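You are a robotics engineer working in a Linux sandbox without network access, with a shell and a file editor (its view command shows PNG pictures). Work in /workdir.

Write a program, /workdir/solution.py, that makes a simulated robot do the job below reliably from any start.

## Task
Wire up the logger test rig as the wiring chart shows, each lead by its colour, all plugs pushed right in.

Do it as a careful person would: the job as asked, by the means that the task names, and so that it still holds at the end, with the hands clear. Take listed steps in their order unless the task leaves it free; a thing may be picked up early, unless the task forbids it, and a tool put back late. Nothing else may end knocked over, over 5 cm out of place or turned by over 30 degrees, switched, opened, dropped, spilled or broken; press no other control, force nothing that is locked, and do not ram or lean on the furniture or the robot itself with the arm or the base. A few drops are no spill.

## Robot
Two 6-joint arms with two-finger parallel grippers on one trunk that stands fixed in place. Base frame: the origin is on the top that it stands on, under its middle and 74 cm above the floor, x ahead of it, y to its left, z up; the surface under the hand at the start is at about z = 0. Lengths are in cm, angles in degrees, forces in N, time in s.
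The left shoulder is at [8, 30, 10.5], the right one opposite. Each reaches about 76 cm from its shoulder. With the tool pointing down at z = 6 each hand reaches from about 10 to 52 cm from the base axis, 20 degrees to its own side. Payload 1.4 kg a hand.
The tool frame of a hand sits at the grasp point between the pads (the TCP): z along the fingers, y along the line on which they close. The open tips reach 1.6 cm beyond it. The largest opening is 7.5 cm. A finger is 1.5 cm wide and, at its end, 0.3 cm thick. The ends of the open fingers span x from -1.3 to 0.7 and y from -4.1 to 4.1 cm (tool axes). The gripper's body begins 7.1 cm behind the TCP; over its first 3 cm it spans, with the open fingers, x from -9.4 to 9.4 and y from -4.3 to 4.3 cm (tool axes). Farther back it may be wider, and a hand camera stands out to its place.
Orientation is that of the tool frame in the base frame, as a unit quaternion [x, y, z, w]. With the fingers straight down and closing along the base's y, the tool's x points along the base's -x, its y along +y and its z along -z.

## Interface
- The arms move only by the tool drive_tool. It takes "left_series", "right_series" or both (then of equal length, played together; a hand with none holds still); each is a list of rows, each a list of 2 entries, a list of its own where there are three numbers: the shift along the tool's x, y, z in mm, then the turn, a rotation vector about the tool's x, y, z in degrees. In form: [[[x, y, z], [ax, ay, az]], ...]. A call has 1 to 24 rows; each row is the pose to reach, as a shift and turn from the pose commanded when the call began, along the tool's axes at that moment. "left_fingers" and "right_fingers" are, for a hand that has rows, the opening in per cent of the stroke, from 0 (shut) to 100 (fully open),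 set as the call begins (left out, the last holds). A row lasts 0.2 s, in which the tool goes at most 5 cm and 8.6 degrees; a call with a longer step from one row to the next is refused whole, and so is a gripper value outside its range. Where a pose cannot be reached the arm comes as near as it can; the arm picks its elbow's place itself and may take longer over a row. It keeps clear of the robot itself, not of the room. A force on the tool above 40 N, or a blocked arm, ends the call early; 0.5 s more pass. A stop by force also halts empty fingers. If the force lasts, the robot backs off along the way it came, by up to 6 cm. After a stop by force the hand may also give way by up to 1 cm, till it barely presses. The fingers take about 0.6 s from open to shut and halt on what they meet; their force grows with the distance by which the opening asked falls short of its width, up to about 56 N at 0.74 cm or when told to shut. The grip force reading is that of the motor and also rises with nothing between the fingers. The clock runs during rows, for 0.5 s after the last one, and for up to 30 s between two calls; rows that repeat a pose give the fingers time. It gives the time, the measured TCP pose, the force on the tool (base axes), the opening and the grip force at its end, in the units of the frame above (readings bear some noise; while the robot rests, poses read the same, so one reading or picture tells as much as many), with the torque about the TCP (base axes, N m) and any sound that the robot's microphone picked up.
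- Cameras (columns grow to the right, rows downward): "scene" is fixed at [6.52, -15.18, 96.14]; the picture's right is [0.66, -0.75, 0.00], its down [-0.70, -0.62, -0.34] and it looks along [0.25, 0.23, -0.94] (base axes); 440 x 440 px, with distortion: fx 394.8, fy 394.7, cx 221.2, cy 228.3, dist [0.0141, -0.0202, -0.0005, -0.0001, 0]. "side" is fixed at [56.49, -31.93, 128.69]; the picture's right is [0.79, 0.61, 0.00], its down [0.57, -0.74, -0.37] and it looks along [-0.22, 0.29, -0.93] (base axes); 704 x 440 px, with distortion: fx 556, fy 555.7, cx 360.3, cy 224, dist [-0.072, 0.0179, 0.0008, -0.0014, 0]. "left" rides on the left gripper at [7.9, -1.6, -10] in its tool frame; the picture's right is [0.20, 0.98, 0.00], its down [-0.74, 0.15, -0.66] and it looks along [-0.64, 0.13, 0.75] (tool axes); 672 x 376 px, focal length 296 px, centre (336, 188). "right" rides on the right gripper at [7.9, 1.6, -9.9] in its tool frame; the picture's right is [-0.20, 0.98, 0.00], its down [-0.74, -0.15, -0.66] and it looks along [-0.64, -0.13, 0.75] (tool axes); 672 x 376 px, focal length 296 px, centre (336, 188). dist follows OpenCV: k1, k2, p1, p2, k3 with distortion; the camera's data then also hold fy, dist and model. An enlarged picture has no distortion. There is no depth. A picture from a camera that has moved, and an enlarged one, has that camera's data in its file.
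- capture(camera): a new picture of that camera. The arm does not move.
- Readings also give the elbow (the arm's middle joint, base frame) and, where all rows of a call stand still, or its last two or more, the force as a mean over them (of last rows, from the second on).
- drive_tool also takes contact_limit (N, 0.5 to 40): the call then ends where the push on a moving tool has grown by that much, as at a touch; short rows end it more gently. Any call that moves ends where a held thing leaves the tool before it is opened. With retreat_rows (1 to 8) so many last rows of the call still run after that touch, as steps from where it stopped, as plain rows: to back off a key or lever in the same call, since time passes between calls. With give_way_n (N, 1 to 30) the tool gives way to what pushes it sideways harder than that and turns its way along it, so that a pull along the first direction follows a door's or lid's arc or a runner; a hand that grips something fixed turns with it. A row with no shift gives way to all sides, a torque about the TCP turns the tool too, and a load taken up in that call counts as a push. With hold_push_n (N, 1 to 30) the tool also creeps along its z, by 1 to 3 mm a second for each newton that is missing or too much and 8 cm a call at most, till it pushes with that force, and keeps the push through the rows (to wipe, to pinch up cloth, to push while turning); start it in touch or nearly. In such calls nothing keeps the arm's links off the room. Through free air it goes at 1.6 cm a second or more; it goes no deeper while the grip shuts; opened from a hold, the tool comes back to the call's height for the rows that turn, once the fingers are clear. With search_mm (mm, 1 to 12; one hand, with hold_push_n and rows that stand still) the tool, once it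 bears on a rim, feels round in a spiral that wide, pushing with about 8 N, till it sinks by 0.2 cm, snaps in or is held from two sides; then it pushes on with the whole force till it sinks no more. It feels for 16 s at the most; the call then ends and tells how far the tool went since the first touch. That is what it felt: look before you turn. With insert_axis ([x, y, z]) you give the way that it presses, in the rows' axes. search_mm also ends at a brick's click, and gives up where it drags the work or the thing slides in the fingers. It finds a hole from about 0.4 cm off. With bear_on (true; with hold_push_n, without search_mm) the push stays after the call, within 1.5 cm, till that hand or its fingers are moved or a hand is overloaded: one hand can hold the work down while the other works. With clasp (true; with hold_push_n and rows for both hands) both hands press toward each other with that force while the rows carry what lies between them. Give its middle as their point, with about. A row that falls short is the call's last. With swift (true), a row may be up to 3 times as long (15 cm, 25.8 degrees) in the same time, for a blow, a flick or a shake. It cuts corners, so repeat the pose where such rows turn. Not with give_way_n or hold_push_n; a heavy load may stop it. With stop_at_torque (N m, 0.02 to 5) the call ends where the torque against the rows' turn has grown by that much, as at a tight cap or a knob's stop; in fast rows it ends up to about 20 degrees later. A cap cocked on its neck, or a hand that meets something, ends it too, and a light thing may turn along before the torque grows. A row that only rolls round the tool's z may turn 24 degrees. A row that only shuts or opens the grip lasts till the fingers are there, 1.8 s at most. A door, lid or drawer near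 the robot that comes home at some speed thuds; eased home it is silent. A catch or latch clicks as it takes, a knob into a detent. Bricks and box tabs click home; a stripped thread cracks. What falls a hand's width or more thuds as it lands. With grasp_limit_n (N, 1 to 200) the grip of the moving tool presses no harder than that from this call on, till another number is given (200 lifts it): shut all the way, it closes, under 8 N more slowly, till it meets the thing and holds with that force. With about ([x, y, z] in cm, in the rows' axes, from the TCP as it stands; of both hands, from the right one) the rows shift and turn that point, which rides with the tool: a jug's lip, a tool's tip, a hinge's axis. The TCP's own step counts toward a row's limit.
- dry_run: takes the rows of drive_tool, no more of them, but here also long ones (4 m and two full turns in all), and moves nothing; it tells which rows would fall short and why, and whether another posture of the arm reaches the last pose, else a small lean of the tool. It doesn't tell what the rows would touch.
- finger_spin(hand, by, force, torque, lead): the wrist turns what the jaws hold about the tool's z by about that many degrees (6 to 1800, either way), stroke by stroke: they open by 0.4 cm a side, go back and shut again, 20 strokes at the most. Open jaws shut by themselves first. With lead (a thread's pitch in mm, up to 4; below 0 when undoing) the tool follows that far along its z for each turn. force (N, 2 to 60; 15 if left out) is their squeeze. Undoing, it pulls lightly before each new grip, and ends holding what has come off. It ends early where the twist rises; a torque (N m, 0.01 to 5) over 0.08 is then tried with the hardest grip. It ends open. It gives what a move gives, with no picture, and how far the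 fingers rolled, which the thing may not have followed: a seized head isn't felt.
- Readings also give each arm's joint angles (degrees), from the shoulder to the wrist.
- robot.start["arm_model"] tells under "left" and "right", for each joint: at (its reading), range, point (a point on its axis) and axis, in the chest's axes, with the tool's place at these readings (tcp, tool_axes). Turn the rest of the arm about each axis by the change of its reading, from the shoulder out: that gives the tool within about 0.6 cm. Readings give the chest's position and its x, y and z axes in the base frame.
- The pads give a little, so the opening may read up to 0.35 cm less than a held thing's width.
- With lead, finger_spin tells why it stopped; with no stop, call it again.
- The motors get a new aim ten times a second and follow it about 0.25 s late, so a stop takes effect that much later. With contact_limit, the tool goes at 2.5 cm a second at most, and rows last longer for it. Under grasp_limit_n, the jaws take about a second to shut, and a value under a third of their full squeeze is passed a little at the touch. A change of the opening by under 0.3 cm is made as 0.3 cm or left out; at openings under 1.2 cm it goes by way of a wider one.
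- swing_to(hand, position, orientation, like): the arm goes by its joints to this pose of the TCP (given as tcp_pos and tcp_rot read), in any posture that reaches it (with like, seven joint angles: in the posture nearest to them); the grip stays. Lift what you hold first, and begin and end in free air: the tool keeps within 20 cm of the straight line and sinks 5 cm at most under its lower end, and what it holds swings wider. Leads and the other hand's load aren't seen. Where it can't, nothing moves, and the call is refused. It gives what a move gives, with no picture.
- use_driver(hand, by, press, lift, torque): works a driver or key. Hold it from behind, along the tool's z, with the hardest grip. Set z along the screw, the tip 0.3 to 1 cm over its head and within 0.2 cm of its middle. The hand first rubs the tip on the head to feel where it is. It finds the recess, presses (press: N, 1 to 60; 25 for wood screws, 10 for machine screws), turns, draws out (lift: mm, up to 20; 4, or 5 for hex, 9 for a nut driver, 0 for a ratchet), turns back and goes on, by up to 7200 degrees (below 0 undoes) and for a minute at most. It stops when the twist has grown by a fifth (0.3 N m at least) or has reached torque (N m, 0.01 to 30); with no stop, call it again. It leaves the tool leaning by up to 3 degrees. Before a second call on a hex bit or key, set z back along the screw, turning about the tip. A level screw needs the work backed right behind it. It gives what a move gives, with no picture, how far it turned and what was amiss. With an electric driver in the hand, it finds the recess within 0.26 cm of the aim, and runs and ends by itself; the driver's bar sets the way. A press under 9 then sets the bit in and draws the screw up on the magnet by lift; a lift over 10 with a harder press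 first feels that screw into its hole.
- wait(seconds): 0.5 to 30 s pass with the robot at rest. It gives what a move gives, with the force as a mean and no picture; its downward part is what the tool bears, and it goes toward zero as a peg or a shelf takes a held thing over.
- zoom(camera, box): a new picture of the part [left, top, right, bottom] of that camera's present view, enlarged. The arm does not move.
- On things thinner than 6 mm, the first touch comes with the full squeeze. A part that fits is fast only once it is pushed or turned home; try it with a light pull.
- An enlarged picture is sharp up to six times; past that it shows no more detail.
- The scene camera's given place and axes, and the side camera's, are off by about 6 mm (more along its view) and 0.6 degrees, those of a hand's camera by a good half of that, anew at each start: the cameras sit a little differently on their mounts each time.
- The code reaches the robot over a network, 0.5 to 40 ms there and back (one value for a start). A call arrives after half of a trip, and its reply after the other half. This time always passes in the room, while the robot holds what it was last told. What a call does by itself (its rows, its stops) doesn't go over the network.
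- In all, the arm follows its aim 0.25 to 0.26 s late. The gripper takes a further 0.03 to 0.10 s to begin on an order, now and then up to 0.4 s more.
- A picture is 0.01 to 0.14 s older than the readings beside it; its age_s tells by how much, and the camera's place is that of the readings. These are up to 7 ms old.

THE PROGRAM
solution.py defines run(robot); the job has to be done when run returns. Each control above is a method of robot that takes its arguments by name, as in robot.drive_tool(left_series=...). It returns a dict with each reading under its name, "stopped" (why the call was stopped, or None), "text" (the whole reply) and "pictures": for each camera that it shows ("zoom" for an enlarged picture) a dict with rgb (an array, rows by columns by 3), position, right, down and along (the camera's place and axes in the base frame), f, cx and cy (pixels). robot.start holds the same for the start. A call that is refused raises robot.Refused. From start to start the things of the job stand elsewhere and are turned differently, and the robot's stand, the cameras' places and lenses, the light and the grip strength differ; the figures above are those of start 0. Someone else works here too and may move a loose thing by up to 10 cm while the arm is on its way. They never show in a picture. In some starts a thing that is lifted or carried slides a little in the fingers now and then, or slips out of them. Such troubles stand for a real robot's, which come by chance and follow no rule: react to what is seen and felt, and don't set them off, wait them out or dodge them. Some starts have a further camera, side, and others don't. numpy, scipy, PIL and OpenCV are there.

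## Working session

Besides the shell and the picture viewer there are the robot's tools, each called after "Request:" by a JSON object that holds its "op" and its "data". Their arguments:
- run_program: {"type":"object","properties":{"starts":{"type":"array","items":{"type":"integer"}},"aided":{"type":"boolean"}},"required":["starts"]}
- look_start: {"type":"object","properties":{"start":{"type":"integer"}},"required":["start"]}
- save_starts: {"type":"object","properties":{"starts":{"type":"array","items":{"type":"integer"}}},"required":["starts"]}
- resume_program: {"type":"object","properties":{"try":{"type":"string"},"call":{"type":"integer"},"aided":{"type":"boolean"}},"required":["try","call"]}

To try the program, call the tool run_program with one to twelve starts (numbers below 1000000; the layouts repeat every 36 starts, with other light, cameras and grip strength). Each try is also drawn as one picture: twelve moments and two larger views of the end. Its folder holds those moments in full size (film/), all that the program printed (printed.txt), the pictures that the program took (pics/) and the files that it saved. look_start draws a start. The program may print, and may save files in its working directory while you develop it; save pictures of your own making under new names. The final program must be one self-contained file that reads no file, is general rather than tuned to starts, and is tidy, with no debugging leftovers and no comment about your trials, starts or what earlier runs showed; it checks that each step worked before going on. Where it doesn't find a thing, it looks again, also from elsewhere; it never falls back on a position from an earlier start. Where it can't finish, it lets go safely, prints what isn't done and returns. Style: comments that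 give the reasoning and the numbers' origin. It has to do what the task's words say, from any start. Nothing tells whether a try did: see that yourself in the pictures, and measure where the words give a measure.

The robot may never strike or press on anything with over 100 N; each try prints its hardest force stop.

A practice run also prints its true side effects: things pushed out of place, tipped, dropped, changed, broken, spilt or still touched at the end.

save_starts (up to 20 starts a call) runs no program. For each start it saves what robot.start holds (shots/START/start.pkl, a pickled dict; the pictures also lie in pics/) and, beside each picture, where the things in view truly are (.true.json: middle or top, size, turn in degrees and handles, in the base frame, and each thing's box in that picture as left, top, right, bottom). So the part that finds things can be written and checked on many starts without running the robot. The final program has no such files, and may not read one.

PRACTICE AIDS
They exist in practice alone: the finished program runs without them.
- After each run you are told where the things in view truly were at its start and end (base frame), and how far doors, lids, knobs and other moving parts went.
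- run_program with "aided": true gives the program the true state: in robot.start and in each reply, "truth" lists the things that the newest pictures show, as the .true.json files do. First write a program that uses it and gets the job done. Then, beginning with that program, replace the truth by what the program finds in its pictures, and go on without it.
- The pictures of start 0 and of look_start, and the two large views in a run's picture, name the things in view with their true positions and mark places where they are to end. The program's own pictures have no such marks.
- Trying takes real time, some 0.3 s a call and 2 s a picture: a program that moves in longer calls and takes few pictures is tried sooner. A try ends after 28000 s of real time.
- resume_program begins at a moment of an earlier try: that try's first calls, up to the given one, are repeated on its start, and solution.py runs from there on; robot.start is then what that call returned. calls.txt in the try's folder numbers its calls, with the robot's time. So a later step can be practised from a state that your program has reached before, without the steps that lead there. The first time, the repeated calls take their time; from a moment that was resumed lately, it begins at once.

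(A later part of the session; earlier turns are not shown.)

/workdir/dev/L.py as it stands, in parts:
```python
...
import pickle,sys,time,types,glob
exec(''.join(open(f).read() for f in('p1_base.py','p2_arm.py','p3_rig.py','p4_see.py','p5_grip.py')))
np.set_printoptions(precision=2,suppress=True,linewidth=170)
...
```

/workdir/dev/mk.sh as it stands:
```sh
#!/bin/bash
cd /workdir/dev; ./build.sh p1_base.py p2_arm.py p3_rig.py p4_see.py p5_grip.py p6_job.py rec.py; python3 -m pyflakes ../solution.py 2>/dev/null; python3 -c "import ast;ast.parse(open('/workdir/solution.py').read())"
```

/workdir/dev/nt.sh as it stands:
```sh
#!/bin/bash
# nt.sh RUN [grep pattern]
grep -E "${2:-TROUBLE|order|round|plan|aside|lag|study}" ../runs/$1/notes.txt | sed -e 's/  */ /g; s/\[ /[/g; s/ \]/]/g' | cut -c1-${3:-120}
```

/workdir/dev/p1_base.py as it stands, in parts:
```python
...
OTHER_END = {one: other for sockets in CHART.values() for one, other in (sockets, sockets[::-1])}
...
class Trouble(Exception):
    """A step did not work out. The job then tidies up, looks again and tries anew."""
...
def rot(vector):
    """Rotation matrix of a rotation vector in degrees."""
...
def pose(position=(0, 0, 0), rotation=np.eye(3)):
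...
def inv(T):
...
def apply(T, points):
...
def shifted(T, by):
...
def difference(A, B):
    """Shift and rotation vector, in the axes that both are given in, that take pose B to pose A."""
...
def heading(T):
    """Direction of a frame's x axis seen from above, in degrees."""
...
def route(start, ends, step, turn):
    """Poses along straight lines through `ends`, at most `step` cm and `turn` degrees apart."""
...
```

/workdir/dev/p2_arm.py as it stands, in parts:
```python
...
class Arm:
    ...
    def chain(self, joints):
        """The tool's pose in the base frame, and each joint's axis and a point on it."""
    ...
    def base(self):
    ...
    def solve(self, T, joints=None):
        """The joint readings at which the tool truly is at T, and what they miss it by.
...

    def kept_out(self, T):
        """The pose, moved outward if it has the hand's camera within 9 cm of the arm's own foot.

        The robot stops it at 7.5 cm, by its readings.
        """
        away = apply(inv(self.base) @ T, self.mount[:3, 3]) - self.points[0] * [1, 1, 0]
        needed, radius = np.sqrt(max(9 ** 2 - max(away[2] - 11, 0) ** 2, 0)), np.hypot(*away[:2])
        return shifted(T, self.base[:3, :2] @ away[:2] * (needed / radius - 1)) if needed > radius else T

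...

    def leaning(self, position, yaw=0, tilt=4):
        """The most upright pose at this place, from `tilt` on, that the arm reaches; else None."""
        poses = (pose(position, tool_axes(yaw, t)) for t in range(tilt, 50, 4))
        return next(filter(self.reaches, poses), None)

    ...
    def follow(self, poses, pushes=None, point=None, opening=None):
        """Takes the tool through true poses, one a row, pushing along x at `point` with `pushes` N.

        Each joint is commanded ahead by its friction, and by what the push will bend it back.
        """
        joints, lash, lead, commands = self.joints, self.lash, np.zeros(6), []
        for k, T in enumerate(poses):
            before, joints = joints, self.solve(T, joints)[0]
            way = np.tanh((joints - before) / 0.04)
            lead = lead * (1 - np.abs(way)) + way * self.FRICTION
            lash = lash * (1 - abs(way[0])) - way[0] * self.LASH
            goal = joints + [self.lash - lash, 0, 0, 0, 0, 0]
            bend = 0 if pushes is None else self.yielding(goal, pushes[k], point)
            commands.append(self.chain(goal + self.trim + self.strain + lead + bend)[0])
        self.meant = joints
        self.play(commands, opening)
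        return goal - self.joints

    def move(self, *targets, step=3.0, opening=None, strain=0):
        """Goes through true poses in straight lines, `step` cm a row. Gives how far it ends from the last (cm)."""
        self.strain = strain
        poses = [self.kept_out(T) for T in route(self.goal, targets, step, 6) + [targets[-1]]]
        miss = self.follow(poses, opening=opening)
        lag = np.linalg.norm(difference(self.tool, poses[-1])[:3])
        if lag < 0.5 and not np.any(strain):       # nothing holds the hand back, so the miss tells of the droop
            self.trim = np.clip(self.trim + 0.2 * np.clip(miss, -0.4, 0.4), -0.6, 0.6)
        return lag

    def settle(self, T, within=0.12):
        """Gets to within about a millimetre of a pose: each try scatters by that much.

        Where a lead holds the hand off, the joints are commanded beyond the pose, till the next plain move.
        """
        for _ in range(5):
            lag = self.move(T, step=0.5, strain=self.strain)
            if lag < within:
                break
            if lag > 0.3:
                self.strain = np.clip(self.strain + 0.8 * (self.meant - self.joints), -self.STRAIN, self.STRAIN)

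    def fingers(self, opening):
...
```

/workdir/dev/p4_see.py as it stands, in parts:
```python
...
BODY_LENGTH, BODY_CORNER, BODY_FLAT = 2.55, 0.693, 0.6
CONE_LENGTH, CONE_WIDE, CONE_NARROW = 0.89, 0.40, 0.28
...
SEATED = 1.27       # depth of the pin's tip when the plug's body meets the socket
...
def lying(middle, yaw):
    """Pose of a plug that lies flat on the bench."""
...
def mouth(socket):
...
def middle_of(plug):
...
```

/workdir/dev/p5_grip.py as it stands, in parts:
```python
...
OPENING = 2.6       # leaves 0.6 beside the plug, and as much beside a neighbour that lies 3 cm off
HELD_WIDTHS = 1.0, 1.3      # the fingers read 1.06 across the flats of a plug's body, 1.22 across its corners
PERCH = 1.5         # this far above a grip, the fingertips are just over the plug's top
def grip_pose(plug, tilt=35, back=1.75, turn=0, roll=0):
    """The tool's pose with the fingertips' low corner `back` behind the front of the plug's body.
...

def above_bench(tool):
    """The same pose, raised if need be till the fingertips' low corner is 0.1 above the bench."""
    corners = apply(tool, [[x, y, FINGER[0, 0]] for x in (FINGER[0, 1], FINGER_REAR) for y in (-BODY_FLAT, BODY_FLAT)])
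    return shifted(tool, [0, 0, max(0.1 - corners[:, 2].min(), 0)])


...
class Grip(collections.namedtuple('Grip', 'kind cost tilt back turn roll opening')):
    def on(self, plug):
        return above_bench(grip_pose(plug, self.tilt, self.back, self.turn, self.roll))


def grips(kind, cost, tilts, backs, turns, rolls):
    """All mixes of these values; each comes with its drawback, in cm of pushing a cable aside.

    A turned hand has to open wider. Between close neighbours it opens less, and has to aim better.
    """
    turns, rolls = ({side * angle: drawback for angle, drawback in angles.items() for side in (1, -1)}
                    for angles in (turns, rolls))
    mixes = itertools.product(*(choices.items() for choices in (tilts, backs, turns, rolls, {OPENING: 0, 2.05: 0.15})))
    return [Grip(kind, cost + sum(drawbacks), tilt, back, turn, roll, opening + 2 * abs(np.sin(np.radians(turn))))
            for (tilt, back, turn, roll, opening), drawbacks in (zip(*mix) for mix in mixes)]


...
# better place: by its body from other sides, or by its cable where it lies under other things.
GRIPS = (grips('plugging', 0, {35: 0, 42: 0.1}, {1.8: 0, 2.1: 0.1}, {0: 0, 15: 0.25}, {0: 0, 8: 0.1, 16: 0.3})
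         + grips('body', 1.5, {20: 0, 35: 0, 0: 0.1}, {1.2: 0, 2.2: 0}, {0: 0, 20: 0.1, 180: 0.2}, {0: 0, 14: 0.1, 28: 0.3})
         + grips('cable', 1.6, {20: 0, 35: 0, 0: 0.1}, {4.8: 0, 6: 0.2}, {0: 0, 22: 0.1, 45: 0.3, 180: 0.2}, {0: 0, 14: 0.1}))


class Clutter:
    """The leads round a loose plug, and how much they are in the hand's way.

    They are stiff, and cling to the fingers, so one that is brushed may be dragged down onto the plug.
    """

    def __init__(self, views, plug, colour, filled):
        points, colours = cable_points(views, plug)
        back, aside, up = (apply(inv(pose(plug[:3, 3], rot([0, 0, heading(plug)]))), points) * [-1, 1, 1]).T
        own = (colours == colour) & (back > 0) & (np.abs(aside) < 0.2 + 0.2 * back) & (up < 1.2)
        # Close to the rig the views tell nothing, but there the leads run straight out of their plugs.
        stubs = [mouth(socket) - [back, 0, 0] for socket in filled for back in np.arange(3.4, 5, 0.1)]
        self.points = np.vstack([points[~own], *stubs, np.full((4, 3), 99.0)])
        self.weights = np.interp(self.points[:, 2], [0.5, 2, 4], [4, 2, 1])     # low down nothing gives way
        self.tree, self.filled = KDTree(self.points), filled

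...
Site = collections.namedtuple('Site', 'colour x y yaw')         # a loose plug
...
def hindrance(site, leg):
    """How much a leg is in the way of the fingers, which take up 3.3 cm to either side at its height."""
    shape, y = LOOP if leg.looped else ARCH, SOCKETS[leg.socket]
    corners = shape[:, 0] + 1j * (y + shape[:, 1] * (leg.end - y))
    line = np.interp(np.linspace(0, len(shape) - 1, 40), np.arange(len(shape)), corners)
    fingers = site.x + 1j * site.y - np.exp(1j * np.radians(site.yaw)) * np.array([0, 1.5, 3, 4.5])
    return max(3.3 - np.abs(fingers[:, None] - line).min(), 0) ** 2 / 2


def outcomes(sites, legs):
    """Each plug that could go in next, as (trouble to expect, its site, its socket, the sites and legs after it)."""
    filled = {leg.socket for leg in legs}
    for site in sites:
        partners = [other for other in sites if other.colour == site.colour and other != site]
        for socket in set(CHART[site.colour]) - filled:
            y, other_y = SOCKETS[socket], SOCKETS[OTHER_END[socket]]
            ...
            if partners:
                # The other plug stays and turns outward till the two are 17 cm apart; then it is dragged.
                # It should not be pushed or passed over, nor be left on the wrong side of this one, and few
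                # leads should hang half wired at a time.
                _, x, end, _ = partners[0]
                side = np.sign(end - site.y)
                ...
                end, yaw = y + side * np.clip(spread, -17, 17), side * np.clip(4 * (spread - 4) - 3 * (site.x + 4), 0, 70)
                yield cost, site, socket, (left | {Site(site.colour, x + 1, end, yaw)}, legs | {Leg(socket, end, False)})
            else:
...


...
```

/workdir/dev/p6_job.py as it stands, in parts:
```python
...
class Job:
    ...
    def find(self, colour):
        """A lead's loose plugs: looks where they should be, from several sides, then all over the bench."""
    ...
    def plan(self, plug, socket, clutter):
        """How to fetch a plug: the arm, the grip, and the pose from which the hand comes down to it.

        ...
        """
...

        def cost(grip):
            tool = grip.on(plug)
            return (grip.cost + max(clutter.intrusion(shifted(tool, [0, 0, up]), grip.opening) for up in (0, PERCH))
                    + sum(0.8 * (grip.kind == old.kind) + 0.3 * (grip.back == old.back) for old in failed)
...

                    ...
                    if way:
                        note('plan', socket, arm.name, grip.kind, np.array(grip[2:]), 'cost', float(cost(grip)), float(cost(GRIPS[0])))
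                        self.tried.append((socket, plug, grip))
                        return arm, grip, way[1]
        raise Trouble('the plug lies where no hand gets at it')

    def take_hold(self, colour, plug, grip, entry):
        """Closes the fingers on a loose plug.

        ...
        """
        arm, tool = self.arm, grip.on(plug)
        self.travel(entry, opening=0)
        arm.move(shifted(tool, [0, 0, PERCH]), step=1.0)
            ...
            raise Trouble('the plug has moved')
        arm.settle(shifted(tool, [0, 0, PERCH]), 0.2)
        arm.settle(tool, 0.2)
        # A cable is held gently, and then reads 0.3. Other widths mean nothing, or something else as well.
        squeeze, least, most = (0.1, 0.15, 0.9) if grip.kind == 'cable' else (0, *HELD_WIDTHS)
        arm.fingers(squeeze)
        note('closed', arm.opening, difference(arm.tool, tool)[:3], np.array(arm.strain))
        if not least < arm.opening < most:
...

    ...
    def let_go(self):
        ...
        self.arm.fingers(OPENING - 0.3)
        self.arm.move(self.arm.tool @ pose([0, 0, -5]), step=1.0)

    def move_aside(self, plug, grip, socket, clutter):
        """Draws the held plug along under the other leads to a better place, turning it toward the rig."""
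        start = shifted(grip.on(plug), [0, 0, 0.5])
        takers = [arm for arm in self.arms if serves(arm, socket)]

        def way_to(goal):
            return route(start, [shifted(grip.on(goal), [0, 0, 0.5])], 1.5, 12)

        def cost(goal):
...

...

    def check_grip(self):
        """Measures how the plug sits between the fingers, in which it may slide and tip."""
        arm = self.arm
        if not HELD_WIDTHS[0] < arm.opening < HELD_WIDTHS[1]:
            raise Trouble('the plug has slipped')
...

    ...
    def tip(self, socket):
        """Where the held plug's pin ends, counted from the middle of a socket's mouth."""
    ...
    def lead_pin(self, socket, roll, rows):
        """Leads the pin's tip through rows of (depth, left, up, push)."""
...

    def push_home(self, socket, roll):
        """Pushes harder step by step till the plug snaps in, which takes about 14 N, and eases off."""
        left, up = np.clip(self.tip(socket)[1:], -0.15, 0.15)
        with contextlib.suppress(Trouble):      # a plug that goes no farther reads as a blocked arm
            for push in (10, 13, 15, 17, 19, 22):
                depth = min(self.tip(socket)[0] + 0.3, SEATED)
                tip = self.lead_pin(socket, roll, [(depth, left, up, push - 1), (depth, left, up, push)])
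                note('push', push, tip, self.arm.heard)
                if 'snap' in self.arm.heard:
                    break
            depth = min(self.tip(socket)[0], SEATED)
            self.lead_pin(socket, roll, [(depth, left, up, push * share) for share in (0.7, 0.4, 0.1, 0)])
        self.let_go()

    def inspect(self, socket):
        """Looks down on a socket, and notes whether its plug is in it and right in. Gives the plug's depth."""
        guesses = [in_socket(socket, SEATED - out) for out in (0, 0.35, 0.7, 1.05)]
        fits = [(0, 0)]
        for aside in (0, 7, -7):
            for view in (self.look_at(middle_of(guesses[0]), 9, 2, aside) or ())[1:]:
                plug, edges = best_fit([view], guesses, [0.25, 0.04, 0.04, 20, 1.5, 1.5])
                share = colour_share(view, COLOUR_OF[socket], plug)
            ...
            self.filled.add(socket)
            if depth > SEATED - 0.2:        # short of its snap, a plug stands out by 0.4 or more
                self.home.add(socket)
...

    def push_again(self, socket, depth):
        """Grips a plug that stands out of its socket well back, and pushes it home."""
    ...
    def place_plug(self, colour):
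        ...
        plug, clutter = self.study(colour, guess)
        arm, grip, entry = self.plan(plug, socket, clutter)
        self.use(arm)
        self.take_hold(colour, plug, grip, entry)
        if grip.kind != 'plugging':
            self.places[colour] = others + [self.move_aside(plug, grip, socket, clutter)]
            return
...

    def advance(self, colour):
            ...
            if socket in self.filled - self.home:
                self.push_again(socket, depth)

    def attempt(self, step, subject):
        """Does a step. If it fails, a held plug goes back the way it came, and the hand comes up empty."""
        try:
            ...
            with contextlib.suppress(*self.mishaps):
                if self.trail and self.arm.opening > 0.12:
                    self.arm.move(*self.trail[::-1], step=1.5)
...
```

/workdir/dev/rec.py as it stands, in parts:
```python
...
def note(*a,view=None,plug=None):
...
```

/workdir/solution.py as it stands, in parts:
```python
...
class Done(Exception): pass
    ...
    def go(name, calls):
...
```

```bash
cd /workdir/dev; mkdir -p old/c6; cp p*.py old/c6/; python3 - <<'E'
import re
def sub(f,a,b,n=1):
    s=open(f).read(); assert s.count(a)==n,(f,a,s.count(a)); open(f,'w').write(s.replace(a,b))

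# --- settle: no straining against something that does not give
sub('p2_arm.py','''            if lag < within:
                break
            if lag > 0.3:
                self.strain = np.clip(self.strain + 0.8 * (self.meant - self.joints), -self.STRAIN, self.STRAIN)
''','''            if lag < within or (lag > 1 and np.any(self.strain)):       # a lead would have given way
                break
            if lag > 0.3:
                self.strain = np.clip(self.strain + 0.8 * (self.meant - self.joints), -self.STRAIN, self.STRAIN)
        return lag
''')

# --- cable tracing
sub('p5_grip.py','''def above_bench(tool):''','''def on_cable(plug, bend, back):
    """The pose of a straight plug and cable that agree with a bent one at `back` behind the body's front.

    The cable leaves the cone in an arc of `bend` degrees per cm.
    """
    free = max(back - BODY_LENGTH - CONE_LENGTH, 0)
    half = pose(rotation=rot([0, 0, bend * free / 2]))
    chord = free * np.sinc(bend * free / 360)
    flat = lying(middle_of(plug), heading(plug))
    return flat @ pose([free - back, 0, 0]) @ half @ pose([-chord, 0, 0]) @ half @ pose([back, 0, 0])


def above_bench(tool):''')
sub('p5_grip.py','''    def on(self, plug):
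        return above_bench(grip_pose(plug, self.tilt, self.back, self.turn, self.roll))
''','''    def on(self, plug, bend=0):
        if self.kind == 'cable':
            plug = on_cable(plug, bend, self.back)
        return above_bench(grip_pose(plug, self.tilt, self.back, self.turn, self.roll))
''')
sub('p5_grip.py','''def grips(kind, cost, tilts, backs, turns, rolls):
    """All mixes of these values; each comes with its drawback, in cm of pushing a cable aside.

    A turned hand has to open wider. Between close neighbours it opens less, and has to aim better.
    """''','''def grips(kind, cost, tilts, backs, turns, rolls, openings):
    """All mixes of these values; each comes with its drawback, in cm of pushing a cable aside.

    A turned hand has to open wider. Between close neighbours it opens less, and has to aim better.
    """''')
sub('p5_grip.py','''(tilts, backs, turns, rolls, {OPENING: 0, 2.05: 0.15})))''','''(tilts, backs, turns, rolls, openings)))''')
s=open('p5_grip.py').read()
a=s.index("GRIPS = (grips("); b=s.index("class Clutter:")
s=s[:a]+'''GRIPS = (grips('plugging', 0, {35: 0, 42: 0.1}, {1.8: 0, 2.1: 0.1}, {0: 0, 15: 0.25},
               {0: 0, 8: 0.1, 16: 0.3}, {OPENING: 0, 2.05: 0.15})
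         + grips('body', 1.5, {20: 0, 35: 0, 0: 0.1}, {1.2: 0, 2.2: 0}, {0: 0, 20: 0.1, 180: 0.4},
                 {0: 0, 14: 0.1, 28: 0.3}, {OPENING: 0, 2.05: 0.15})
         + grips('cable', 1.6, {20: 0, 35: 0, 0: 0.1}, {4: 0, 5: 0.1, 6.2: 0.2, 7.5: 0.4}, {0: 0, 22: 0.1, 45: 0.3},
                 {0: 0, 12: 0.1, 24: 0.3}, {2.05: 0, 1.4: 0.15}))


'''+s[b:]
a=s.index("        back, aside, up = (apply(inv(pose(plug"); b=s.index("        self.tree, self.filled")
s=s[:a]+'''        # The plug's own cable is traced as the arc that keeps closest to low points of its colour.
        low = (colours == colour) & (points[:, 2] < plug[2, 3] + 1)
        arcs = {bend: np.array([apply(on_cable(plug, bend, back), [-back, 0, 0])[:2] for back in np.arange(2, 9, 0.25)])
                for bend in range(-20, 21, 2)}
        tree = KDTree(points[low, :2])
        self.bend = min(arcs, key=lambda bend: np.minimum(tree.query(arcs[bend])[0], 0.7).mean() + 0.002 * abs(bend))
        own = low & (KDTree(arcs[self.bend]).query(points[:, :2])[0] < 0.9)
        # Close to the rig the views tell nothing, but there the leads run straight out of their plugs.
        stubs = [mouth(socket) - [back, 0, 0] for socket in filled for back in np.arange(3.4, 5, 0.1)]
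        self.points = np.vstack([points[~own], *stubs, np.full((4, 3), 99.0)])
        # Nothing gives way low down, nor just behind a plug in its socket.
        self.weights = np.maximum(np.interp(self.points[:, 2], [0.5, 2, 4], [4, 2, 1]),
                                  np.interp(self.points[:, 0], [-6.5, -4], [1, 3]))
'''+s[b:]
open('p5_grip.py','w').write(s)

# --- planner
sub('p5_grip.py','''    """How much a leg is in the way of the fingers, which take up 3.3 cm to either side at its height."""''',
'''    """How much a leg is in the way of the fingers, which take up 3.3 cm to either side at its height.

    At the rig's foot it counts thrice, since it cannot be pushed aside there.
    """''')
sub('p5_grip.py','''.min(), 0) ** 2 / 2
''','''.min(), 0) ** 2 * np.interp(site.x, [-5, -2], [0.5, 1.5])
''')
sub('p5_grip.py','''                # The other plug stays and turns outward till the two are 17 cm apart; then it is dragged.
''','''                # The other plug stays and turns outward till the two are 17 cm apart; then it is dragged.
                # If they end under 7 cm apart, it comes along toward the rig instead.
''')
sub('p5_grip.py','''                yield cost, site, socket, (left | {Site(site.colour, x + 1, end, yaw)}''','''                x = min(x - site.x * np.interp(spread, [3, 8], [0.7, 0.08]), max(x, -1.4))
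                yield cost, site, socket, (left | {Site(site.colour, x, end, yaw)}''')

# --- job
sub('p6_job.py','''            tool = grip.on(plug)
            return (grip.cost''','''            tool = grip.on(plug, clutter.bend)
            return (grip.cost''')
sub('p6_job.py','''            tool = grip.on(plug)
            perch =''','''            tool = grip.on(plug, clutter.bend)
            perch =''')
sub('p6_job.py',"'cost', float(cost(grip)), float(cost(GRIPS[0])))","clutter.bend, 'cost', float(cost(grip)), float(cost(GRIPS[0])))")
sub('p6_job.py','''                        return arm, grip, way[1]''','''                        return arm, grip, tool, way[1]''')
sub('p6_job.py','''def take_hold(self, colour, plug, grip, entry):''','''def take_hold(self, colour, plug, grip, tool, entry):''')
sub('p6_job.py','''        arm, tool = self.arm, grip.on(plug)
''','''        arm = self.arm
''')
sub('p6_job.py','''        arm.settle(shifted(tool, [0, 0, PERCH]), 0.2)
        arm.settle(tool, 0.2)
        # A cable is held gently, and then reads 0.3. Other widths mean nothing, or something else as well.
        squeeze, least, most = (0.1, 0.15, 0.9) if grip.kind == 'cable' else (0, *HELD_WIDTHS)
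        arm.fingers(squeeze)
''','''        if arm.settle(shifted(tool, [0, 0, PERCH]), 0.2) > 1 or arm.settle(tool, 0.2) > 0.7:
            raise Trouble('something holds the hand off')
        squeeze, least, most = 0, *HELD_WIDTHS      # other widths mean nothing, or something else as well
        if grip.kind == 'cable':        # it lies so low that the tips must touch the bench, and is held gently
            arm.follow([shifted(tool, [0, 0, -down]) for down in (0.3, 0.6, 0.6)])
            squeeze, least, most = 0.2, 0.24, 0.9
        arm.fingers(squeeze)
''')
sub('p6_job.py','''        start = shifted(grip.on(plug), [0, 0, 0.5])
''','''        start, flat = shifted(self.trail[0], [0, 0, 0.5]), lying(middle_of(plug), heading(plug))
''')
sub('p6_job.py','''            return route(start, [shifted(grip.on(goal), [0, 0, 0.5])], 1.5, 12)''','''            return route(start, [goal @ inv(flat) @ start], 1.5, 12)''')
sub('p6_job.py','''def move_aside(self, plug, grip, socket, clutter):''','''def move_aside(self, plug, socket, clutter):''')
sub('p6_job.py','''self.move_aside(plug, grip, socket, clutter)''','''self.move_aside(plug, socket, clutter)''')
sub('p6_job.py','''        arm, grip, entry = self.plan(plug, socket, clutter)''','''        arm, grip, tool, entry = self.plan(plug, socket, clutter)''')
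sub('p6_job.py','''self.take_hold(colour, plug, grip, entry)''','''self.take_hold(colour, plug, grip, tool, entry)''')
s=open('p6_job.py').read()
a=s.index("    def push_home("); b=s.index("    def inspect(")
s=s[:a]+'''    def push_home(self, socket, roll):
        """Pushes harder each time till the plug snaps in, which takes about 14 N, and lets go.

        Each push eases off within its call: one that lasts would read as a blocked arm.
        """
        left, up = np.clip(self.tip(socket)[1:], -0.15, 0.15)

        def push(*forces):
            depth = min(self.tip(socket)[0] + 0.3, SEATED)
            with contextlib.suppress(Trouble):      # whatever stopped it, the look afterwards tells
                self.lead_pin(socket, roll, [(depth, left, up, force) for force in forces])
            note('push', forces, self.tip(socket), self.arm.heard, self.arm.reply['stopped'] or '')

        for most in (14, 16, 18, 21):
            push(9, most - 3, most, most, most - 4, 8)
            if 'snap' in self.arm.heard:
                break
        push(6, 3, 1, 0)
        self.let_go()

'''+s[b:]
open('p6_job.py','w').write(s)
sub('p6_job.py','''            if depth > SEATED - 0.2:        # short of its snap, a plug stands out by 0.4 or more''','''            if depth > SEATED - 0.08:       # short of its snap, a plug stands out by 0.12 or more''')
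sub('p6_job.py','''                self.push_again(socket, depth)
''','''                self.push_again(socket, depth)
            elif OTHER_END[socket] not in self.filled:      # the lead has drawn its other plug along
                self.places[colour] = self.find(colour)
''')
E
cat > x10.py <<'E'

# experiment: every plug is first shifted by its cable
_plan=Job.plan; _ALL=GRIPS; _CNT=[0]
def _p(self,plug,socket,clutter):
    global GRIPS
    if not any(w==socket for w,_,_ in self.tried):
        k=_CNT[0]; _CNT[0]+=1
        back=(4,5,6.2,7.5)[k%4]; roll=(0,12,24)[k%3]
        GRIPS=[g for g in _ALL if g.kind=='cable' and g.back==back and abs(g.roll)==roll]
    try: return _plan(self,plug,socket,clutter)
    finally: GRIPS=_ALL
Job.plan=_p
E
./build.sh p1_base.py p2_arm.py p3_rig.py p4_see.py p5_grip.py p6_job.py x10.py rec.py; python3 -m pyflakes ../solution.py
```

```text
python3.13: No module named pyflakes
```

```bash
cd /workdir/dev; python3 -c "
import numpy as np
from scipy.spatial import KDTree
print(KDTree(np.zeros((0,2))).query(np.ones((3,2))), KDTree(np.ones((3,2))).query(np.zeros((0,2))))
exec(open('../solution.py').read()); print(len(GRIPS)); p=lying([0,0],0)
for b in (3,5,8): T=on_cable(p,10,b); print(apply(T,[-b,0,0]),heading(T))
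"
```

```text
(array([inf, inf, inf]), array([0, 0, 0])) (array([], dtype=float64), array([], dtype=int64))
1020
[-1.73  0.    0.6 ] 0.0
[-3.71 -0.21  0.6 ] 15.6
[-6.26 -1.72  0.6 ] 45.6
```

Request:
{"op": "run_program", "data": {"starts": [0,26], "aided": true}}

```text
start 0: the program ran to its end; ended at 1234 s after 1198 calls; force stops 0; side effects: none; picture: runs/021_start0/film.png
truly, at the start (base frame, cm): red patch lead middle [26.1, 23.4, 0.3]; red patch plug middle [36.5, 24.6, 0.6], turned -95.0 degrees; red patch plug middle [36.2, 20.6, 0.6], turned -95.0 degrees; black patch lead middle [29.1, 7.3, 0.3]; black patch plug middle [39.5, 8.0, 0.6], turned -98.0 degrees; black patch plug middle [39.3, 4.0, 0.6], turned -99.0 degrees; blue patch lead middle [29.3, 32.4, 0.3]; blue patch plug middle [39.7, 34.4, 0.6], turned -90.0 degrees; blue patch plug middle [39.7, 30.4, 0.6], turned -90.0 degrees; yellow patch lead middle [26.5, 15.0, 0.3]; yellow patch plug middle [37.2, 16.4, 0.6], turned -87.0 degrees; yellow patch plug middle [36.3, 12.9, 0.6], turned -92.0 degrees; green patch lead middle [26.7, -19.4, 0.3]; green patch plug middle [37.2, -20.2, 0.6], turned -105.0 degrees; green patch plug middle [36.1, -24.1, 0.6], turned -105.0 degrees; orange patch lead middle [25.7, -3.8, 0.3]
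truly, at the end (base frame, cm): red patch lead middle [35.1, 21.2, 2.8]; red patch plug middle [44.3, 30.5, 4.6], turned -92.0 degrees; red patch plug middle [43.8, 12.1, 4.6], turned -92.0 degrees; black patch lead middle [35.9, 20.3, 2.5]; black patch plug middle [44.2, 27.1, 4.6], turned -91.0 degrees; black patch plug middle [43.8, 8.7, 4.6], turned -92.0 degrees; blue patch lead middle [35.7, 13.5, 3.3]; blue patch plug middle [43.7, 5.3, 4.6], turned -92.0 degrees; blue patch plug middle [44.1, 21.3, 4.6], turned -91.0 degrees; yellow patch lead middle [34.6, 10.2, 2.3]; yellow patch plug middle [44.0, 17.9, 4.6], turned -91.0 degrees; yellow patch plug middle [43.6, 1.9, 4.6], turned -91.0 degrees; green patch lead middle [34.6, -9.7, 3.4]; green patch plug middle [43.1, -17.5, 4.6], turned -92.0 degrees; green patch plug middle [43.5, -1.5, 4.6], turned -91.0 degrees; orange patch lead middle [33.6, -8.3, 2.5]
All 14 plugs are right in.

start 26: the program ran to its end; ended at 1456 s after 1284 calls; force stops 0; side effects: none; picture: runs/021_start26/film.png
truly, at the start (base frame, cm): red patch lead middle [25.3, 16.6, 0.3]; red patch plug middle [35.3, 19.7, 0.6], turned -85.0 degrees; red patch plug middle [35.8, 15.7, 0.6], turned -85.0 degrees; black patch lead middle [22.6, 2.0, 0.3]; black patch plug middle [33.1, 1.2, 0.6], turned -105.0 degrees; black patch plug middle [32.0, -2.7, 0.6], turned -105.0 degrees; blue patch lead middle [37.3, 25.4, 0.3]; blue patch plug middle [44.3, 33.2, 0.6], turned -53.0 degrees; blue patch plug middle [46.7, 30.0, 0.6], turned -53.0 degrees; yellow patch lead middle [22.3, 13.1, 0.4]; yellow patch plug middle [32.7, 10.6, 0.6], turned -109.0 degrees; yellow patch plug middle [31.0, 8.0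, 0.6], turned -111.0 degrees; green patch lead middle [24.3, -31.3, 0.3]; green patch plug middle [33.0, -25.4, 0.6], turned -66.0 degrees; green patch plug middle [34.6, -29.0, 0.6], turned -66.0 degrees; orange patch lead middle [23.9, -10.1, 0.3]
truly, at the end (base frame, cm): red patch lead middle [24.2, 19.9, 0.3]; red patch plug middle [32.3, 27.5, 0.6], turned -72.0 degrees; red patch plug middle [35.7, 15.8, 0.6], turned -94.0 degrees; black patch lead middle [28.2, 2.0, 1.5]; black patch plug middle [39.7, -0.1, 4.6], turned -91.0 degrees; black patch plug middle [34.1, -4.4, 0.6], turned -107.0 degrees; blue patch lead middle [37.0, 25.8, 0.3]; blue patch plug middle [44.3, 33.2, 0.6], turned -54.0 degrees; blue patch plug middle [46.7, 30.0, 0.6], turned -54.0 degrees; yellow patch lead middle [22.4, 13.8, 0.4]; yellow patch plug middle [32.5, 10.8, 0.6], turned -117.0 degrees; yellow patch plug middle [31.0, 8.0, 0.6], turned -111.0 degrees; green patch lead middle [28.3, -14.5, 2.2]; green patch plug middle [39.6, -10.3, 4.6], turned -91.0 degrees; green patch plug middle [35.0, -22.9, 0.6], turned -128.0 degrees; orange patch lead middle [28.3, -14.2, 1.3]
Not done: the red plug in SUPPLY PWR, the black plug in SUPPLY GND, the blue plug in SENSOR SDA, the yellow plug in SENSOR SCL, the red plug in LOGGER PWR, the blue plug in LOGGER SDA, the yellow plug in LOGGER SCL, the orange plug in RECEIVER TX, the green plug in RECEIVER RX.
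```

```bash
cd /workdir/dev; ./nt.sh 021_start26 "plan|TROUBLE|closed|aside|round" 130 | head -90
```

```text
46 plan RECEIVER PPS right cable [20. 4. 0. 0. 2.05] 0 cost 1.60 1.60
54 closed 0.51 [0.04 0. -0.21] 0
54 aside [-11.47 -13.41 0.6] 0.00 0.40
76 plan RECEIVER PPS right plugging [35. 1.8 0. -8. 2.6] 2 cost 0.10 0.19
83 closed 1.22 [0.08 0.09 -0.05] 0
128 plan LOGGER PPS right cable [35. 5. 0. 12. 2.05] 0 cost 2.47 3.07
136 closed 0.29 [0.26 0.05 -0.29] 0
136 aside [-10.62 -10.39 0.6] 0.00 0.30
160 plan LOGGER PPS right plugging [35. 1.8 0. 0. 2.6] 0 cost 0.00 0.00
167 closed 1.23 [0. -0.07 -0.18] 0
210 plan LOGGER RX right cable [20. 6.2 0. 24. 2.05] 0 cost 2.10 2.10
218 closed 0.21 [-0.07 0.09 -0.39] 0
218 TROUBLE orange the fingers did not close on the plug alone
235 plan LOGGER RX right plugging [35. 1.8 0. 0. 2.6] 0 cost 0.00 0.00
242 closed 1.22 [-0.18 0.09 -0.11] 0
285 plan LOGGER TX right cable [35. 7.5 45. 0. 3.46] 0 cost 3.32 4.44
293 closed 0.29 [0.16 -0.09 -0.35] 0
293 aside [-6.15 -15.71 0.6] 0.00 1.61
315 plan LOGGER TX right plugging [35. 2.1 0. 16. 2.05] -2 cost 0.61 1.25
322 closed 1.06 [-0.02 0.07 -0.06] 0
369 plan RECEIVER RX right cable [35. 4. -22. 12. 2.15] 2 cost 4.68 7.67
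381 TROUBLE green stopped in row 3 (right hand): the held thing left the tool; the commanded pose is now the measured one
398 plan RECEIVER RX right cable [35. 5. 0. -12. 1.4] 2 cost 2.35 6.09
408 TROUBLE green stopped in row 3 (right hand): the held thing left the tool; the commanded pose is now the measured one
425 plan RECEIVER RX right cable [35. 6.2 0. -12. 1.4] 2 cost 4.06 4.70
433 TROUBLE green stopped in row 3 (right hand): the held thing left the tool; the commanded pose is now the measured one
453 plan RECEIVER RX right cable [35. 7.5 0. -24. 1.4] 0 cost 5.25 5.12
461 closed 0.25 [0.11 0.06 -0.37] 0
461 aside [-4.87 -18.06 0.6] -18.91 0.76
462 TROUBLE green stopped in row 2 (right hand): the held thing left the tool; the commanded pose is now the measured one
480 plan RECEIVER RX right cable [35. 6.2 0. -12. 1.4] 0 cost 6.71 5.14
488 TROUBLE green stopped in row 2 (right hand): the held thing left the tool; the commanded pose is now the measured one
505 plan RECEIVER RX right cable [35. 5. 0. 0. 2.05] 2 cost 8.06 5.05
517 TROUBLE green stopped in row 3 (right hand): the held thing left the tool; the commanded pose is now the measured one
534 plan RECEIVER RX right cable [35. 7.5 0. 0. 2.05] 4 cost 9.57 5.29
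542 closed 0.29 [0.11 0.08 -0.32] 0
542 aside [-6.3 -15.78 0.6] -49.22 0.96
566 plan LOGGER GND left cable [20. 5. 0. 24. 2.05] 0 cost 2.00 2.00
574 closed 0.30 [0.14 -0.08 -0.17] 0
574 aside [-4.98 8.04 0.6] 0.00 0.23
597 plan LOGGER GND left plugging [35. 1.8 0. 0. 2.6] 0 cost 0.00 0.00
604 closed 1.23 [0.04 -0. 0.] 0
650 plan SUPPLY PWR left cable [35. 6.2 0. 0. 1.4] 0 cost 3.10 3.69
658 closed 0.30 [0.05 -0.03 -0.18] 0
658 aside [-8.97 34.01 0.6] 0.00 0.68
666 TROUBLE red a pose was out of reach
669 TROUBLE red a pose was out of reach
672 TROUBLE red a pose was out of reach
675 TROUBLE red a pose was out of reach
678 TROUBLE red a pose was out of reach
681 TROUBLE red a pose was out of reach
684 TROUBLE red a pose was out of reach
687 TROUBLE red a pose was out of reach
690 TROUBLE red a pose was out of reach
693 TROUBLE red a pose was out of reach
696 TROUBLE blue a pose was out of reach
699 TROUBLE blue a pose was out of reach
702 TROUBLE blue a pose was out of reach
705 TROUBLE blue a pose was out of reach
708 TROUBLE blue a pose was out of reach
711 TROUBLE blue a pose was out of reach
714 TROUBLE blue a pose was out of reach
717 TROUBLE blue a pose was out of reach
720 TROUBLE blue a pose was out of reach
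723 TROUBLE blue a pose was out of reach
726 TROUBLE yellow a pose was out of reach
729 TROUBLE yellow a pose was out of reach
732 TROUBLE yellow a pose was out of reach
735 TROUBLE yellow a pose was out of reach
738 TROUBLE yellow a pose was out of reach
741 TROUBLE yellow a pose was out of reach
744 TROUBLE yellow a pose was out of reach
747 TROUBLE yellow a pose was out of reach
750 TROUBLE yellow a pose was out of reach
753 TROUBLE yellow a pose was out of reach
756 TROUBLE orange a pose was out of reach
759 TROUBLE orange a pose was out of reach
762 TROUBLE orange a pose was out of reach
765 TROUBLE orange a pose was out of reach
768 TROUBLE orange a pose was out of reach
771 TROUBLE orange a pose was out of reach
774 TROUBLE orange a pose was out of reach
777 TROUBLE black a pose was out of reach
780 TROUBLE black a pose was out of reach
783 TROUBLE black a pose was out of reach
786 TROUBLE black a pose was out of reach
789 TROUBLE black a pose was out of reach
792 TROUBLE black a pose was out of reach
795 TROUBLE black a pose was out of reach
798 TROUBLE SUPPLY PWR a pose was out of reach
```

View /workdir/runs/021_start26/film.png

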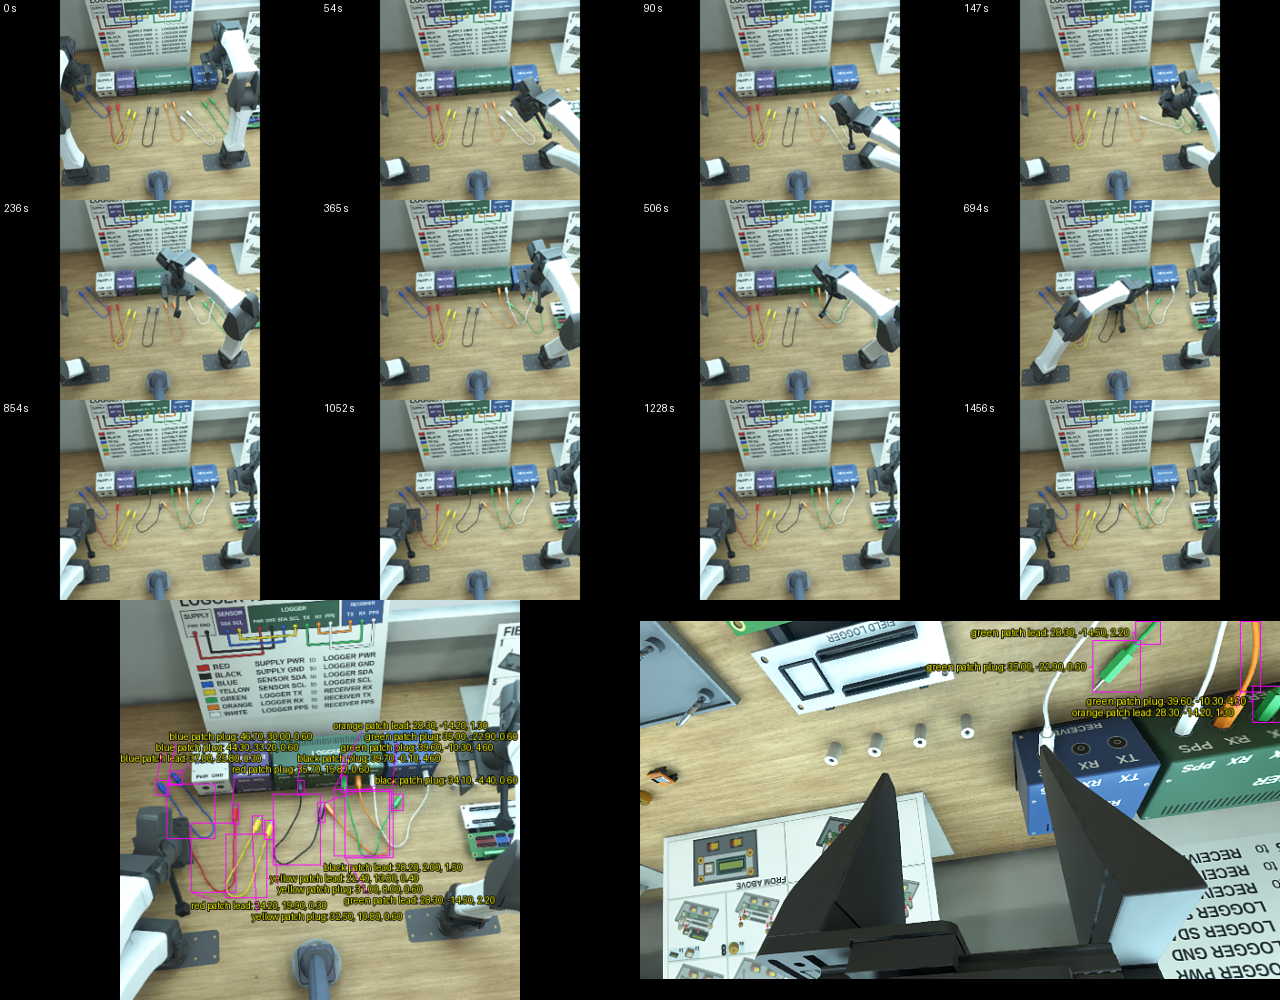

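```bash
cd /workdir/dev; python3 lg.py 021_start26 657 672 j | cut -c1-420; python3 lg.py 021_start26 376 382 | cut -c1-300;  python3 lg.py 021_start26 429 434 | cut -c1-300; ./nt.sh 021_start0 "plan.*cable|TROUBLE|closed 0|aside|round" 130 | head -60
```

```text
657 drive_tool left 3 {} 787.5 [29.82, 19.11, 1.83] w 1.39 F [-3.8, 0.6, 8.8] [32.8, -13.8, 0.0, 144.8, 20.9, 110.4, 29.6]  
658 drive_tool left 3 {'left_fingers': 2.666666666666667} 788.8 [29.89, 19.12, 1.83] w 0.3 F [-2.58, 0.18, 7.59] [32.8, -13.9, 0.0, 145.1, 20.4, 110.5, 29.5]  
659 drive_tool left 2 {} 791.1 [29.69, 19.3, 2.44] w 0.3 F [-0.4, -1.5, -0.8] [32.6, -15.1, 0.0, 144.1, 22.9, 110.3, 29.4]  
660 drive_tool left 3 {} 792.3 [29.26, 21.13, 2.79] w 0.3 F [0.8, -1.3, 0.8] [28.5, -20.2, 0.0, 147.2, 22.4, 107.5, 24.0]  
661 drive_tool left 3 {} 793.4 [28.49, 23.28, 2.57] w 0.3 F [0.5, -1.2, 0.6] [23.6, -25.0, 0.0, 150.6, 22.4, 104.5, 18.2]  
662 drive_tool left 3 {} 794.5 [27.75, 25.27, 2.62] w 0.3 F [0.6, -1.4, 0.5] [17.7, -30.0, 0.0, 153.3, 23.3, 100.4, 12.0]  
663 drive_tool left 3 {} 795.7 [27.07, 27.32, 2.72] w 0.3 F [0.7, -0.6, 0.4] [10.8, -34.3, 0.0, 154.9, 24.9, 95.7, 4.4]  
664 drive_tool left 2 {} 796.6 [26.85, 27.49, 2.03] w 0.3 F [-1.1, -0.5, 0.3] [10.5, -33.9, 0.0, 156.2, 23.7, 95.6, 4.1]  
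665 drive_tool left 3 {'left_fingers': 30.66666666666667} 798.0 [26.81, 27.48, 1.91] w 2.3 F [-0.29, -0.38, 0.69] [10.4, -33.5, 0.0, 156.2, 23.7, 95.4, 3.9]  
666 drive_tool left 6 {} 799.0 [26.25, 27.41, 2.7] w 2.3 F [0.6, 1.2, -0.7] [11.0, -35.9, 0.0, 155.3, 27.2, 95.6, 4.2]  ["left hand out of reach, approached as far as the arm can: row 2 (row 2: the arm would meet the robot's body; short by 1.0 cm and 0.0 degrees)"]
667 drive_tool left 3 {'left_fingers': 30.66666666666667} 800.1 [26.26, 27.4, 2.71] w 2.3 F [0.16, 0.82, -1.08] [11.0, -35.9, 0.0, 155.2, 27.2, 95.6, 4.2]  
668 drive_tool left 7 {} 800.8 [26.26, 27.4, 2.71] w 2.3 F [-0.2, 0.1, -0.8] [11.0, -35.9, 0.0, 155.2, 27.2, 95.6, 4.2]  ["left hand out of reach, approached as far as the arm can: row 1 (row 1: the arm would meet the robot's body; short by 1.1 cm and 0.0 degrees)"]
669 drive_tool left 10 {'left_fingers': 100.0} 802.3 [26.26, 27.37, 2.74] w 7.49 F [-0.1, 0.3, -1.8] [11.0, -36.0, 0.0, 155.2, 27.2, 95.6, 4.2]  ["left hand out of reach, approached as far as the arm can: row 1 (row 1: the arm would meet the robot's body; short by 2.9 cm and 0.0 degrees)"]
670 drive_tool left 3 {'left_fingers': 30.66666666666667} 803.8 [26.28, 27.42, 2.75] w 2.34 F [0.32, -0.05, -0.71] [10.9, -36.0, 0.0, 155.2, 27.2, 95.6, 4.2]  
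671 drive_tool left 6 {} 804.6 [26.28, 27.41, 2.78] w 2.34 F [0.3, -0.6, -0.2] [10.9, -36.0, 0.0, 155.2, 27.2, 95.6, 4.2]  ["left hand out of reach, approached as far as the arm can: row 1 (row 1: the arm would meet the robot's body; short by 1.2 cm and 0.0 degrees)"]
672 drive_tool left 10 {'left_fingers': 100.0} 806.0 [26.29, 27.38, 2.78] w 7.49 F [1.3, -0.6, -0.8] [10.9, -36.0, 0.0, 155.2, 27.2, 95.6, 4.2]  ["left hand out of reach, approached as far as the arm can: row 1 (row 1: the arm would meet the robot's body; short by 2.8 cm and 0.0 degrees)"]
376 drive_tool right 2 {} 444.0 [35.76, -27.37, 5.04] w 2.19 F [2.1, 0.8, 1.3]   
377 drive_tool right 2 {} 444.9 [35.73, -27.4, 5.04] w 2.19 F [1.7, 0.9, 2.5]   
378 drive_tool right 2 {} 445.9 [35.48, -27.55, 4.85] w 2.19 F [2.2, 1.8, 1.1]   
379 drive_tool right 5 {} 447.4 [35.44, -27.54, 3.53] w 2.19 F [0.6, 1.1, 2.8]   
380 drive_tool right 3 {} 448.6 [35.21, -27.61, 3.13] w 2.19 F [-1.1, 1.7, 7.5]   
381 drive_tool right 3 {'right_fingers': 2.666666666666667} 450.4 [35.4, -27.32, 3.02] w 0.11 F [-0.46, 2.14, 5.35]  stopped in row 3 (right hand): the held thing left the tool; the commanded pose is now the measured one ['stopped in row 3 (right hand): the held thing left the tool; the commanded po
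382 drive_tool right 3 {'right_fingers': 30.66666666666667} 451.7 [35.81, -27.15, 3.32] w 2.32 F [0.76, 1.25, 1.09]   
429 zoom {'camera': 'right', 'box': [291, 123, 403, 185]}
430 drive_tool right 2 {} 510.7 [34.37, -26.66, 4.17] w 1.41 F [-0.5, -0.1, 0.3]   
431 drive_tool right 5 {} 512.2 [34.5, -26.54, 2.78] w 1.41 F [0.4, 0.0, 0.2]   
432 drive_tool right 3 {} 513.4 [34.49, -26.7, 2.57] w 1.39 F [-0.4, 2.3, 6.3]   
433 drive_tool right 3 {'right_fingers': 2.666666666666667} 515.0 [34.46, -26.91, 2.51] w 0.32 F [-0.81, 0.91, 3.72]  stopped in row 3 (right hand): the held thing left the tool; the commanded pose is now the measured one ['stopped in row 3 (right hand): the held thing left the tool; the commanded p
434 drive_tool right 3 {'right_fingers': 30.66666666666667} 516.3 [34.07, -27.51, 2.69] w 2.28 F [-1.41, -0.13, 3.45]   
46 plan RECEIVER RX right cable [20. 4. 0. 0. 2.05] 0 cost 1.60 1.60
54 closed 0.58 [0. 0.02 -0.27] 0
54 aside [-7.18 -19.21 0.6] 0.00 0.21
123 plan RECEIVER PPS right cable [35. 5. 0. -12. 1.4] 0 cost 2.34 2.53
131 closed 0.29 [0.08 0.07 -0.33] 0
131 aside [-5.04 -15.12 0.6] -9.58 0.50
152 plan LOGGER PPS right cable [0. 6.2 0. 24. 1.4] 0 cost 2.35 2.85
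160 closed 0.32 [-0.01 0.03 -0.26] 0
160 aside [-9.56 -11.19 0.6] 0.00 1.14
280 plan RECEIVER TX right cable [35. 7.5 0. 0. 1.4] 2 cost 4.28 4.78
291 closed 0.23 [-0.08 0.06 -0.42] 0
291 TROUBLE orange the fingers did not close on the plug alone
364 plan LOGGER RX right cable [20. 4. 0. -12. 2.05] -2 cost 1.73 4.54
372 closed 0.55 [0.07 0.04 -0.33] 0
372 aside [-7.33 -7.01 0.6] 0.00 0.21
443 plan LOGGER TX right cable [20. 5. 0. 24. 2.05] 0 cost 2.00 2.00
451 closed 0.32 [0.01 -0.03 -0.42] 0
451 aside [-9.5 -26.06 0.6] -17.56 0.80
528 plan LOGGER SCL left cable [0. 6.2 0. 0. 2.05] 0 cost 2.02 3.11
536 closed 0.29 [0. 0.02 -0.02] 0
536 aside [-5.86 9.26 0.6] 0.00 0.42
557 plan SENSOR SCL left cable [20. 7.5 0. 12. 2.05] 0 cost 2.10 2.10
565 closed 0.29 [0.14 -0.26 -0.1] 0
565 aside [-4.99 14.33 0.6] 0.00 0.24
684 plan SUPPLY GND left cable [20. 4. 0. -24. 2.05] 0 cost 1.90 2.06
692 closed 0.32 [0.07 -0.02 0.] 0
692 aside [-5.52 9.06 0.6] 0.00 0.53
767 plan LOGGER GND left cable [35. 5. 0. 0. 2.05] 2 cost 1.70 1.70
776 closed 0.32 [0.1 -0.07 -0.15] 0
776 aside [-5.26 5.61 0.6] 0.00 0.40
846 plan LOGGER PWR left cable [35. 6.2 0. -12. 1.4] 0 cost 4.31 4.65
854 closed 0.32 [0.28 -0.16 -0.09] 0
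854 aside [-4.69 20.01 0.6] -3.05 1.68
926 plan SENSOR SDA left cable [35. 7.5 0. -24. 1.4] 0 cost 4.09 4.96
934 TROUBLE blue stopped in row 3 (left hand): the held thing left the tool; the commanded pose is now the measured one
1004 plan LOGGER SDA left cable [0. 4. 22. 0. 2.8] 2 cost 3.05 3.23
1012 TROUBLE blue the fingers did not close on the plug alone
1087 plan SUPPLY PWR left cable [35. 5. 0. 12. 1.4] 0 cost 3.92 4.43
1095 closed 0.29 [0.17 -0.15 -0.2] 0
1095 aside [-6.25 28.65 0.6] 0.00 1.22
1197 round 14
```

```bash
cd /workdir/dev; cat > sub.py <<'E'
def sub(f,a,b,n=1):
    s=open(f).read(); assert s.count(a)==n,(f,a,s.count(a)); open(f,'w').write(s.replace(a,b))
def between(f,a,b,new):
    s=open(f).read(); i=s.index(a); j=s.index(b,i); open(f,'w').write(s[:i]+new+s[j:])
E
python3 - <<'E'
from sub import *
between('p2_arm.py','    def kept_out(','    def leaning(','''    def crowding(self, joints):
        """The outward shift that takes the hand's camera 9 cm from the arm's own foot; zero if it is so far.

        The robot stops it at 7.5 cm, by its readings.
        """
        away = apply(self.chain(joints)[0], self.mount[:3, 3]) - self.points[0] * [1, 1, 0]
        needed = np.sqrt(max(9 ** 2 - max(away[2] - 11, 0) ** 2, 0))
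        return self.base[:3, :2] @ away[:2] * max(needed / np.hypot(*away[:2]) - 1, 0)

    def reaches(self, T):
        """Whether the arm gets to a pose with 2 degrees to spare at every joint."""
        joints, miss = self.solve(T, self.zero)
        spare = min((joints - self.limits[:, 0]).min(), (self.limits[:, 1] - joints).min())
        return miss < 0.05 and spare > 2 and not self.crowding(joints).any()

''')
sub('p2_arm.py','''            before, joints = joints, self.solve(T, joints)[0]
''','''            before, joints = joints, self.solve(T, joints)[0]
            if self.crowding(joints).any():
                joints = self.solve(shifted(T, self.crowding(joints)), joints)[0]
''')
sub('p2_arm.py','''        poses = [self.kept_out(T) for T in route(self.goal, targets, step, 6) + [targets[-1]]]
        miss = self.follow(poses, opening=opening)
        lag = np.linalg.norm(difference(self.tool, poses[-1])[:3])
''','''        miss = self.follow(route(self.goal, targets, step, 6) + [targets[-1]], opening=opening)
        lag = np.linalg.norm(difference(self.tool, self.goal)[:3])
''')
between('p6_job.py','        squeeze, least, most = 0, *HELD','        note(\'closed\'','''        least, most = HELD_WIDTHS       # other widths mean nothing, or something else as well
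        if grip.kind == 'cable':        # it lies so low that the tips have to touch the bench
            arm.follow([shifted(tool, [0, 0, -down]) for down in (0.3, 0.6, 0.6)])
            least, most = 0.08, 0.9
        with contextlib.suppress(Trouble):      # a thing that rolls between the pads is reported as lost
            arm.fingers(0)
''')
sub('p6_job.py','''        self.arm.move(self.arm.tool @ pose([0, 0, -5]), step=1.0)
''','''        try:
            self.arm.move(self.arm.tool @ pose([0, 0, -5]), step=1.0)
        except Trouble:     # the arm is folded up too far for that
            self.arm.move(shifted(self.arm.tool, [1, 0, 4]), step=1.0)
''')
sub('p6_job.py',"if self.trail and self.arm.opening > 0.12:","if self.trail and self.arm.opening > 0.08:")
E
./build.sh p1_base.py p2_arm.py p3_rig.py p4_see.py p5_grip.py p6_job.py x10.py rec.py; grep -n kept_out p*.py; grep -h " push " ../runs/021_start*/notes.txt | cut -c1-120 | awk '{print $3,$4,$5,$6,$7,$8, ($0 ~ /snap/ ? "snap":""), ($0 ~ /stopped/ ? "STOP":"")}' | sed 's/\[.*\]//; s/\[[^s]*//' | sort | uniq -c; grep -h " inspect " ../runs/021_start*/notes.txt | awk '{printf "%s/%s ", $5,$6}'
```

```text
     19 (6, 3, 1, 0) 
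      4 (9, 11, 14, 14, 10, 8)  
     15 (9, 11, 14, 14, 10, 8) snap 
      4 (9, 13, 16, 16, 12, 8) snap 
1.28/0.89 1.30/0.89 1.27/0.86 1.27/0.85 1.28/0.85 1.30/0.91 1.28/0.84 1.31/0.88 1.34/0.85 1.42/0.73 1.33/0.89 1.31/0.90 1.30/0.90 1.33/0.87 1.31/0.87 1.28/0.87 1.29/0.88 1.30/0.90 1.29/0.89 1.39/0.69 1.31/0.88 1.32/0.90 1.28/0.84 1.28/0.92 1.28/0.83 1.32/0.85 1.31/0.85 1.33/0.85 1.32/0.86 1.35/0.91 1.30/0.90 1.29/0.91 1.31/0.83 1.35/0.70 
```

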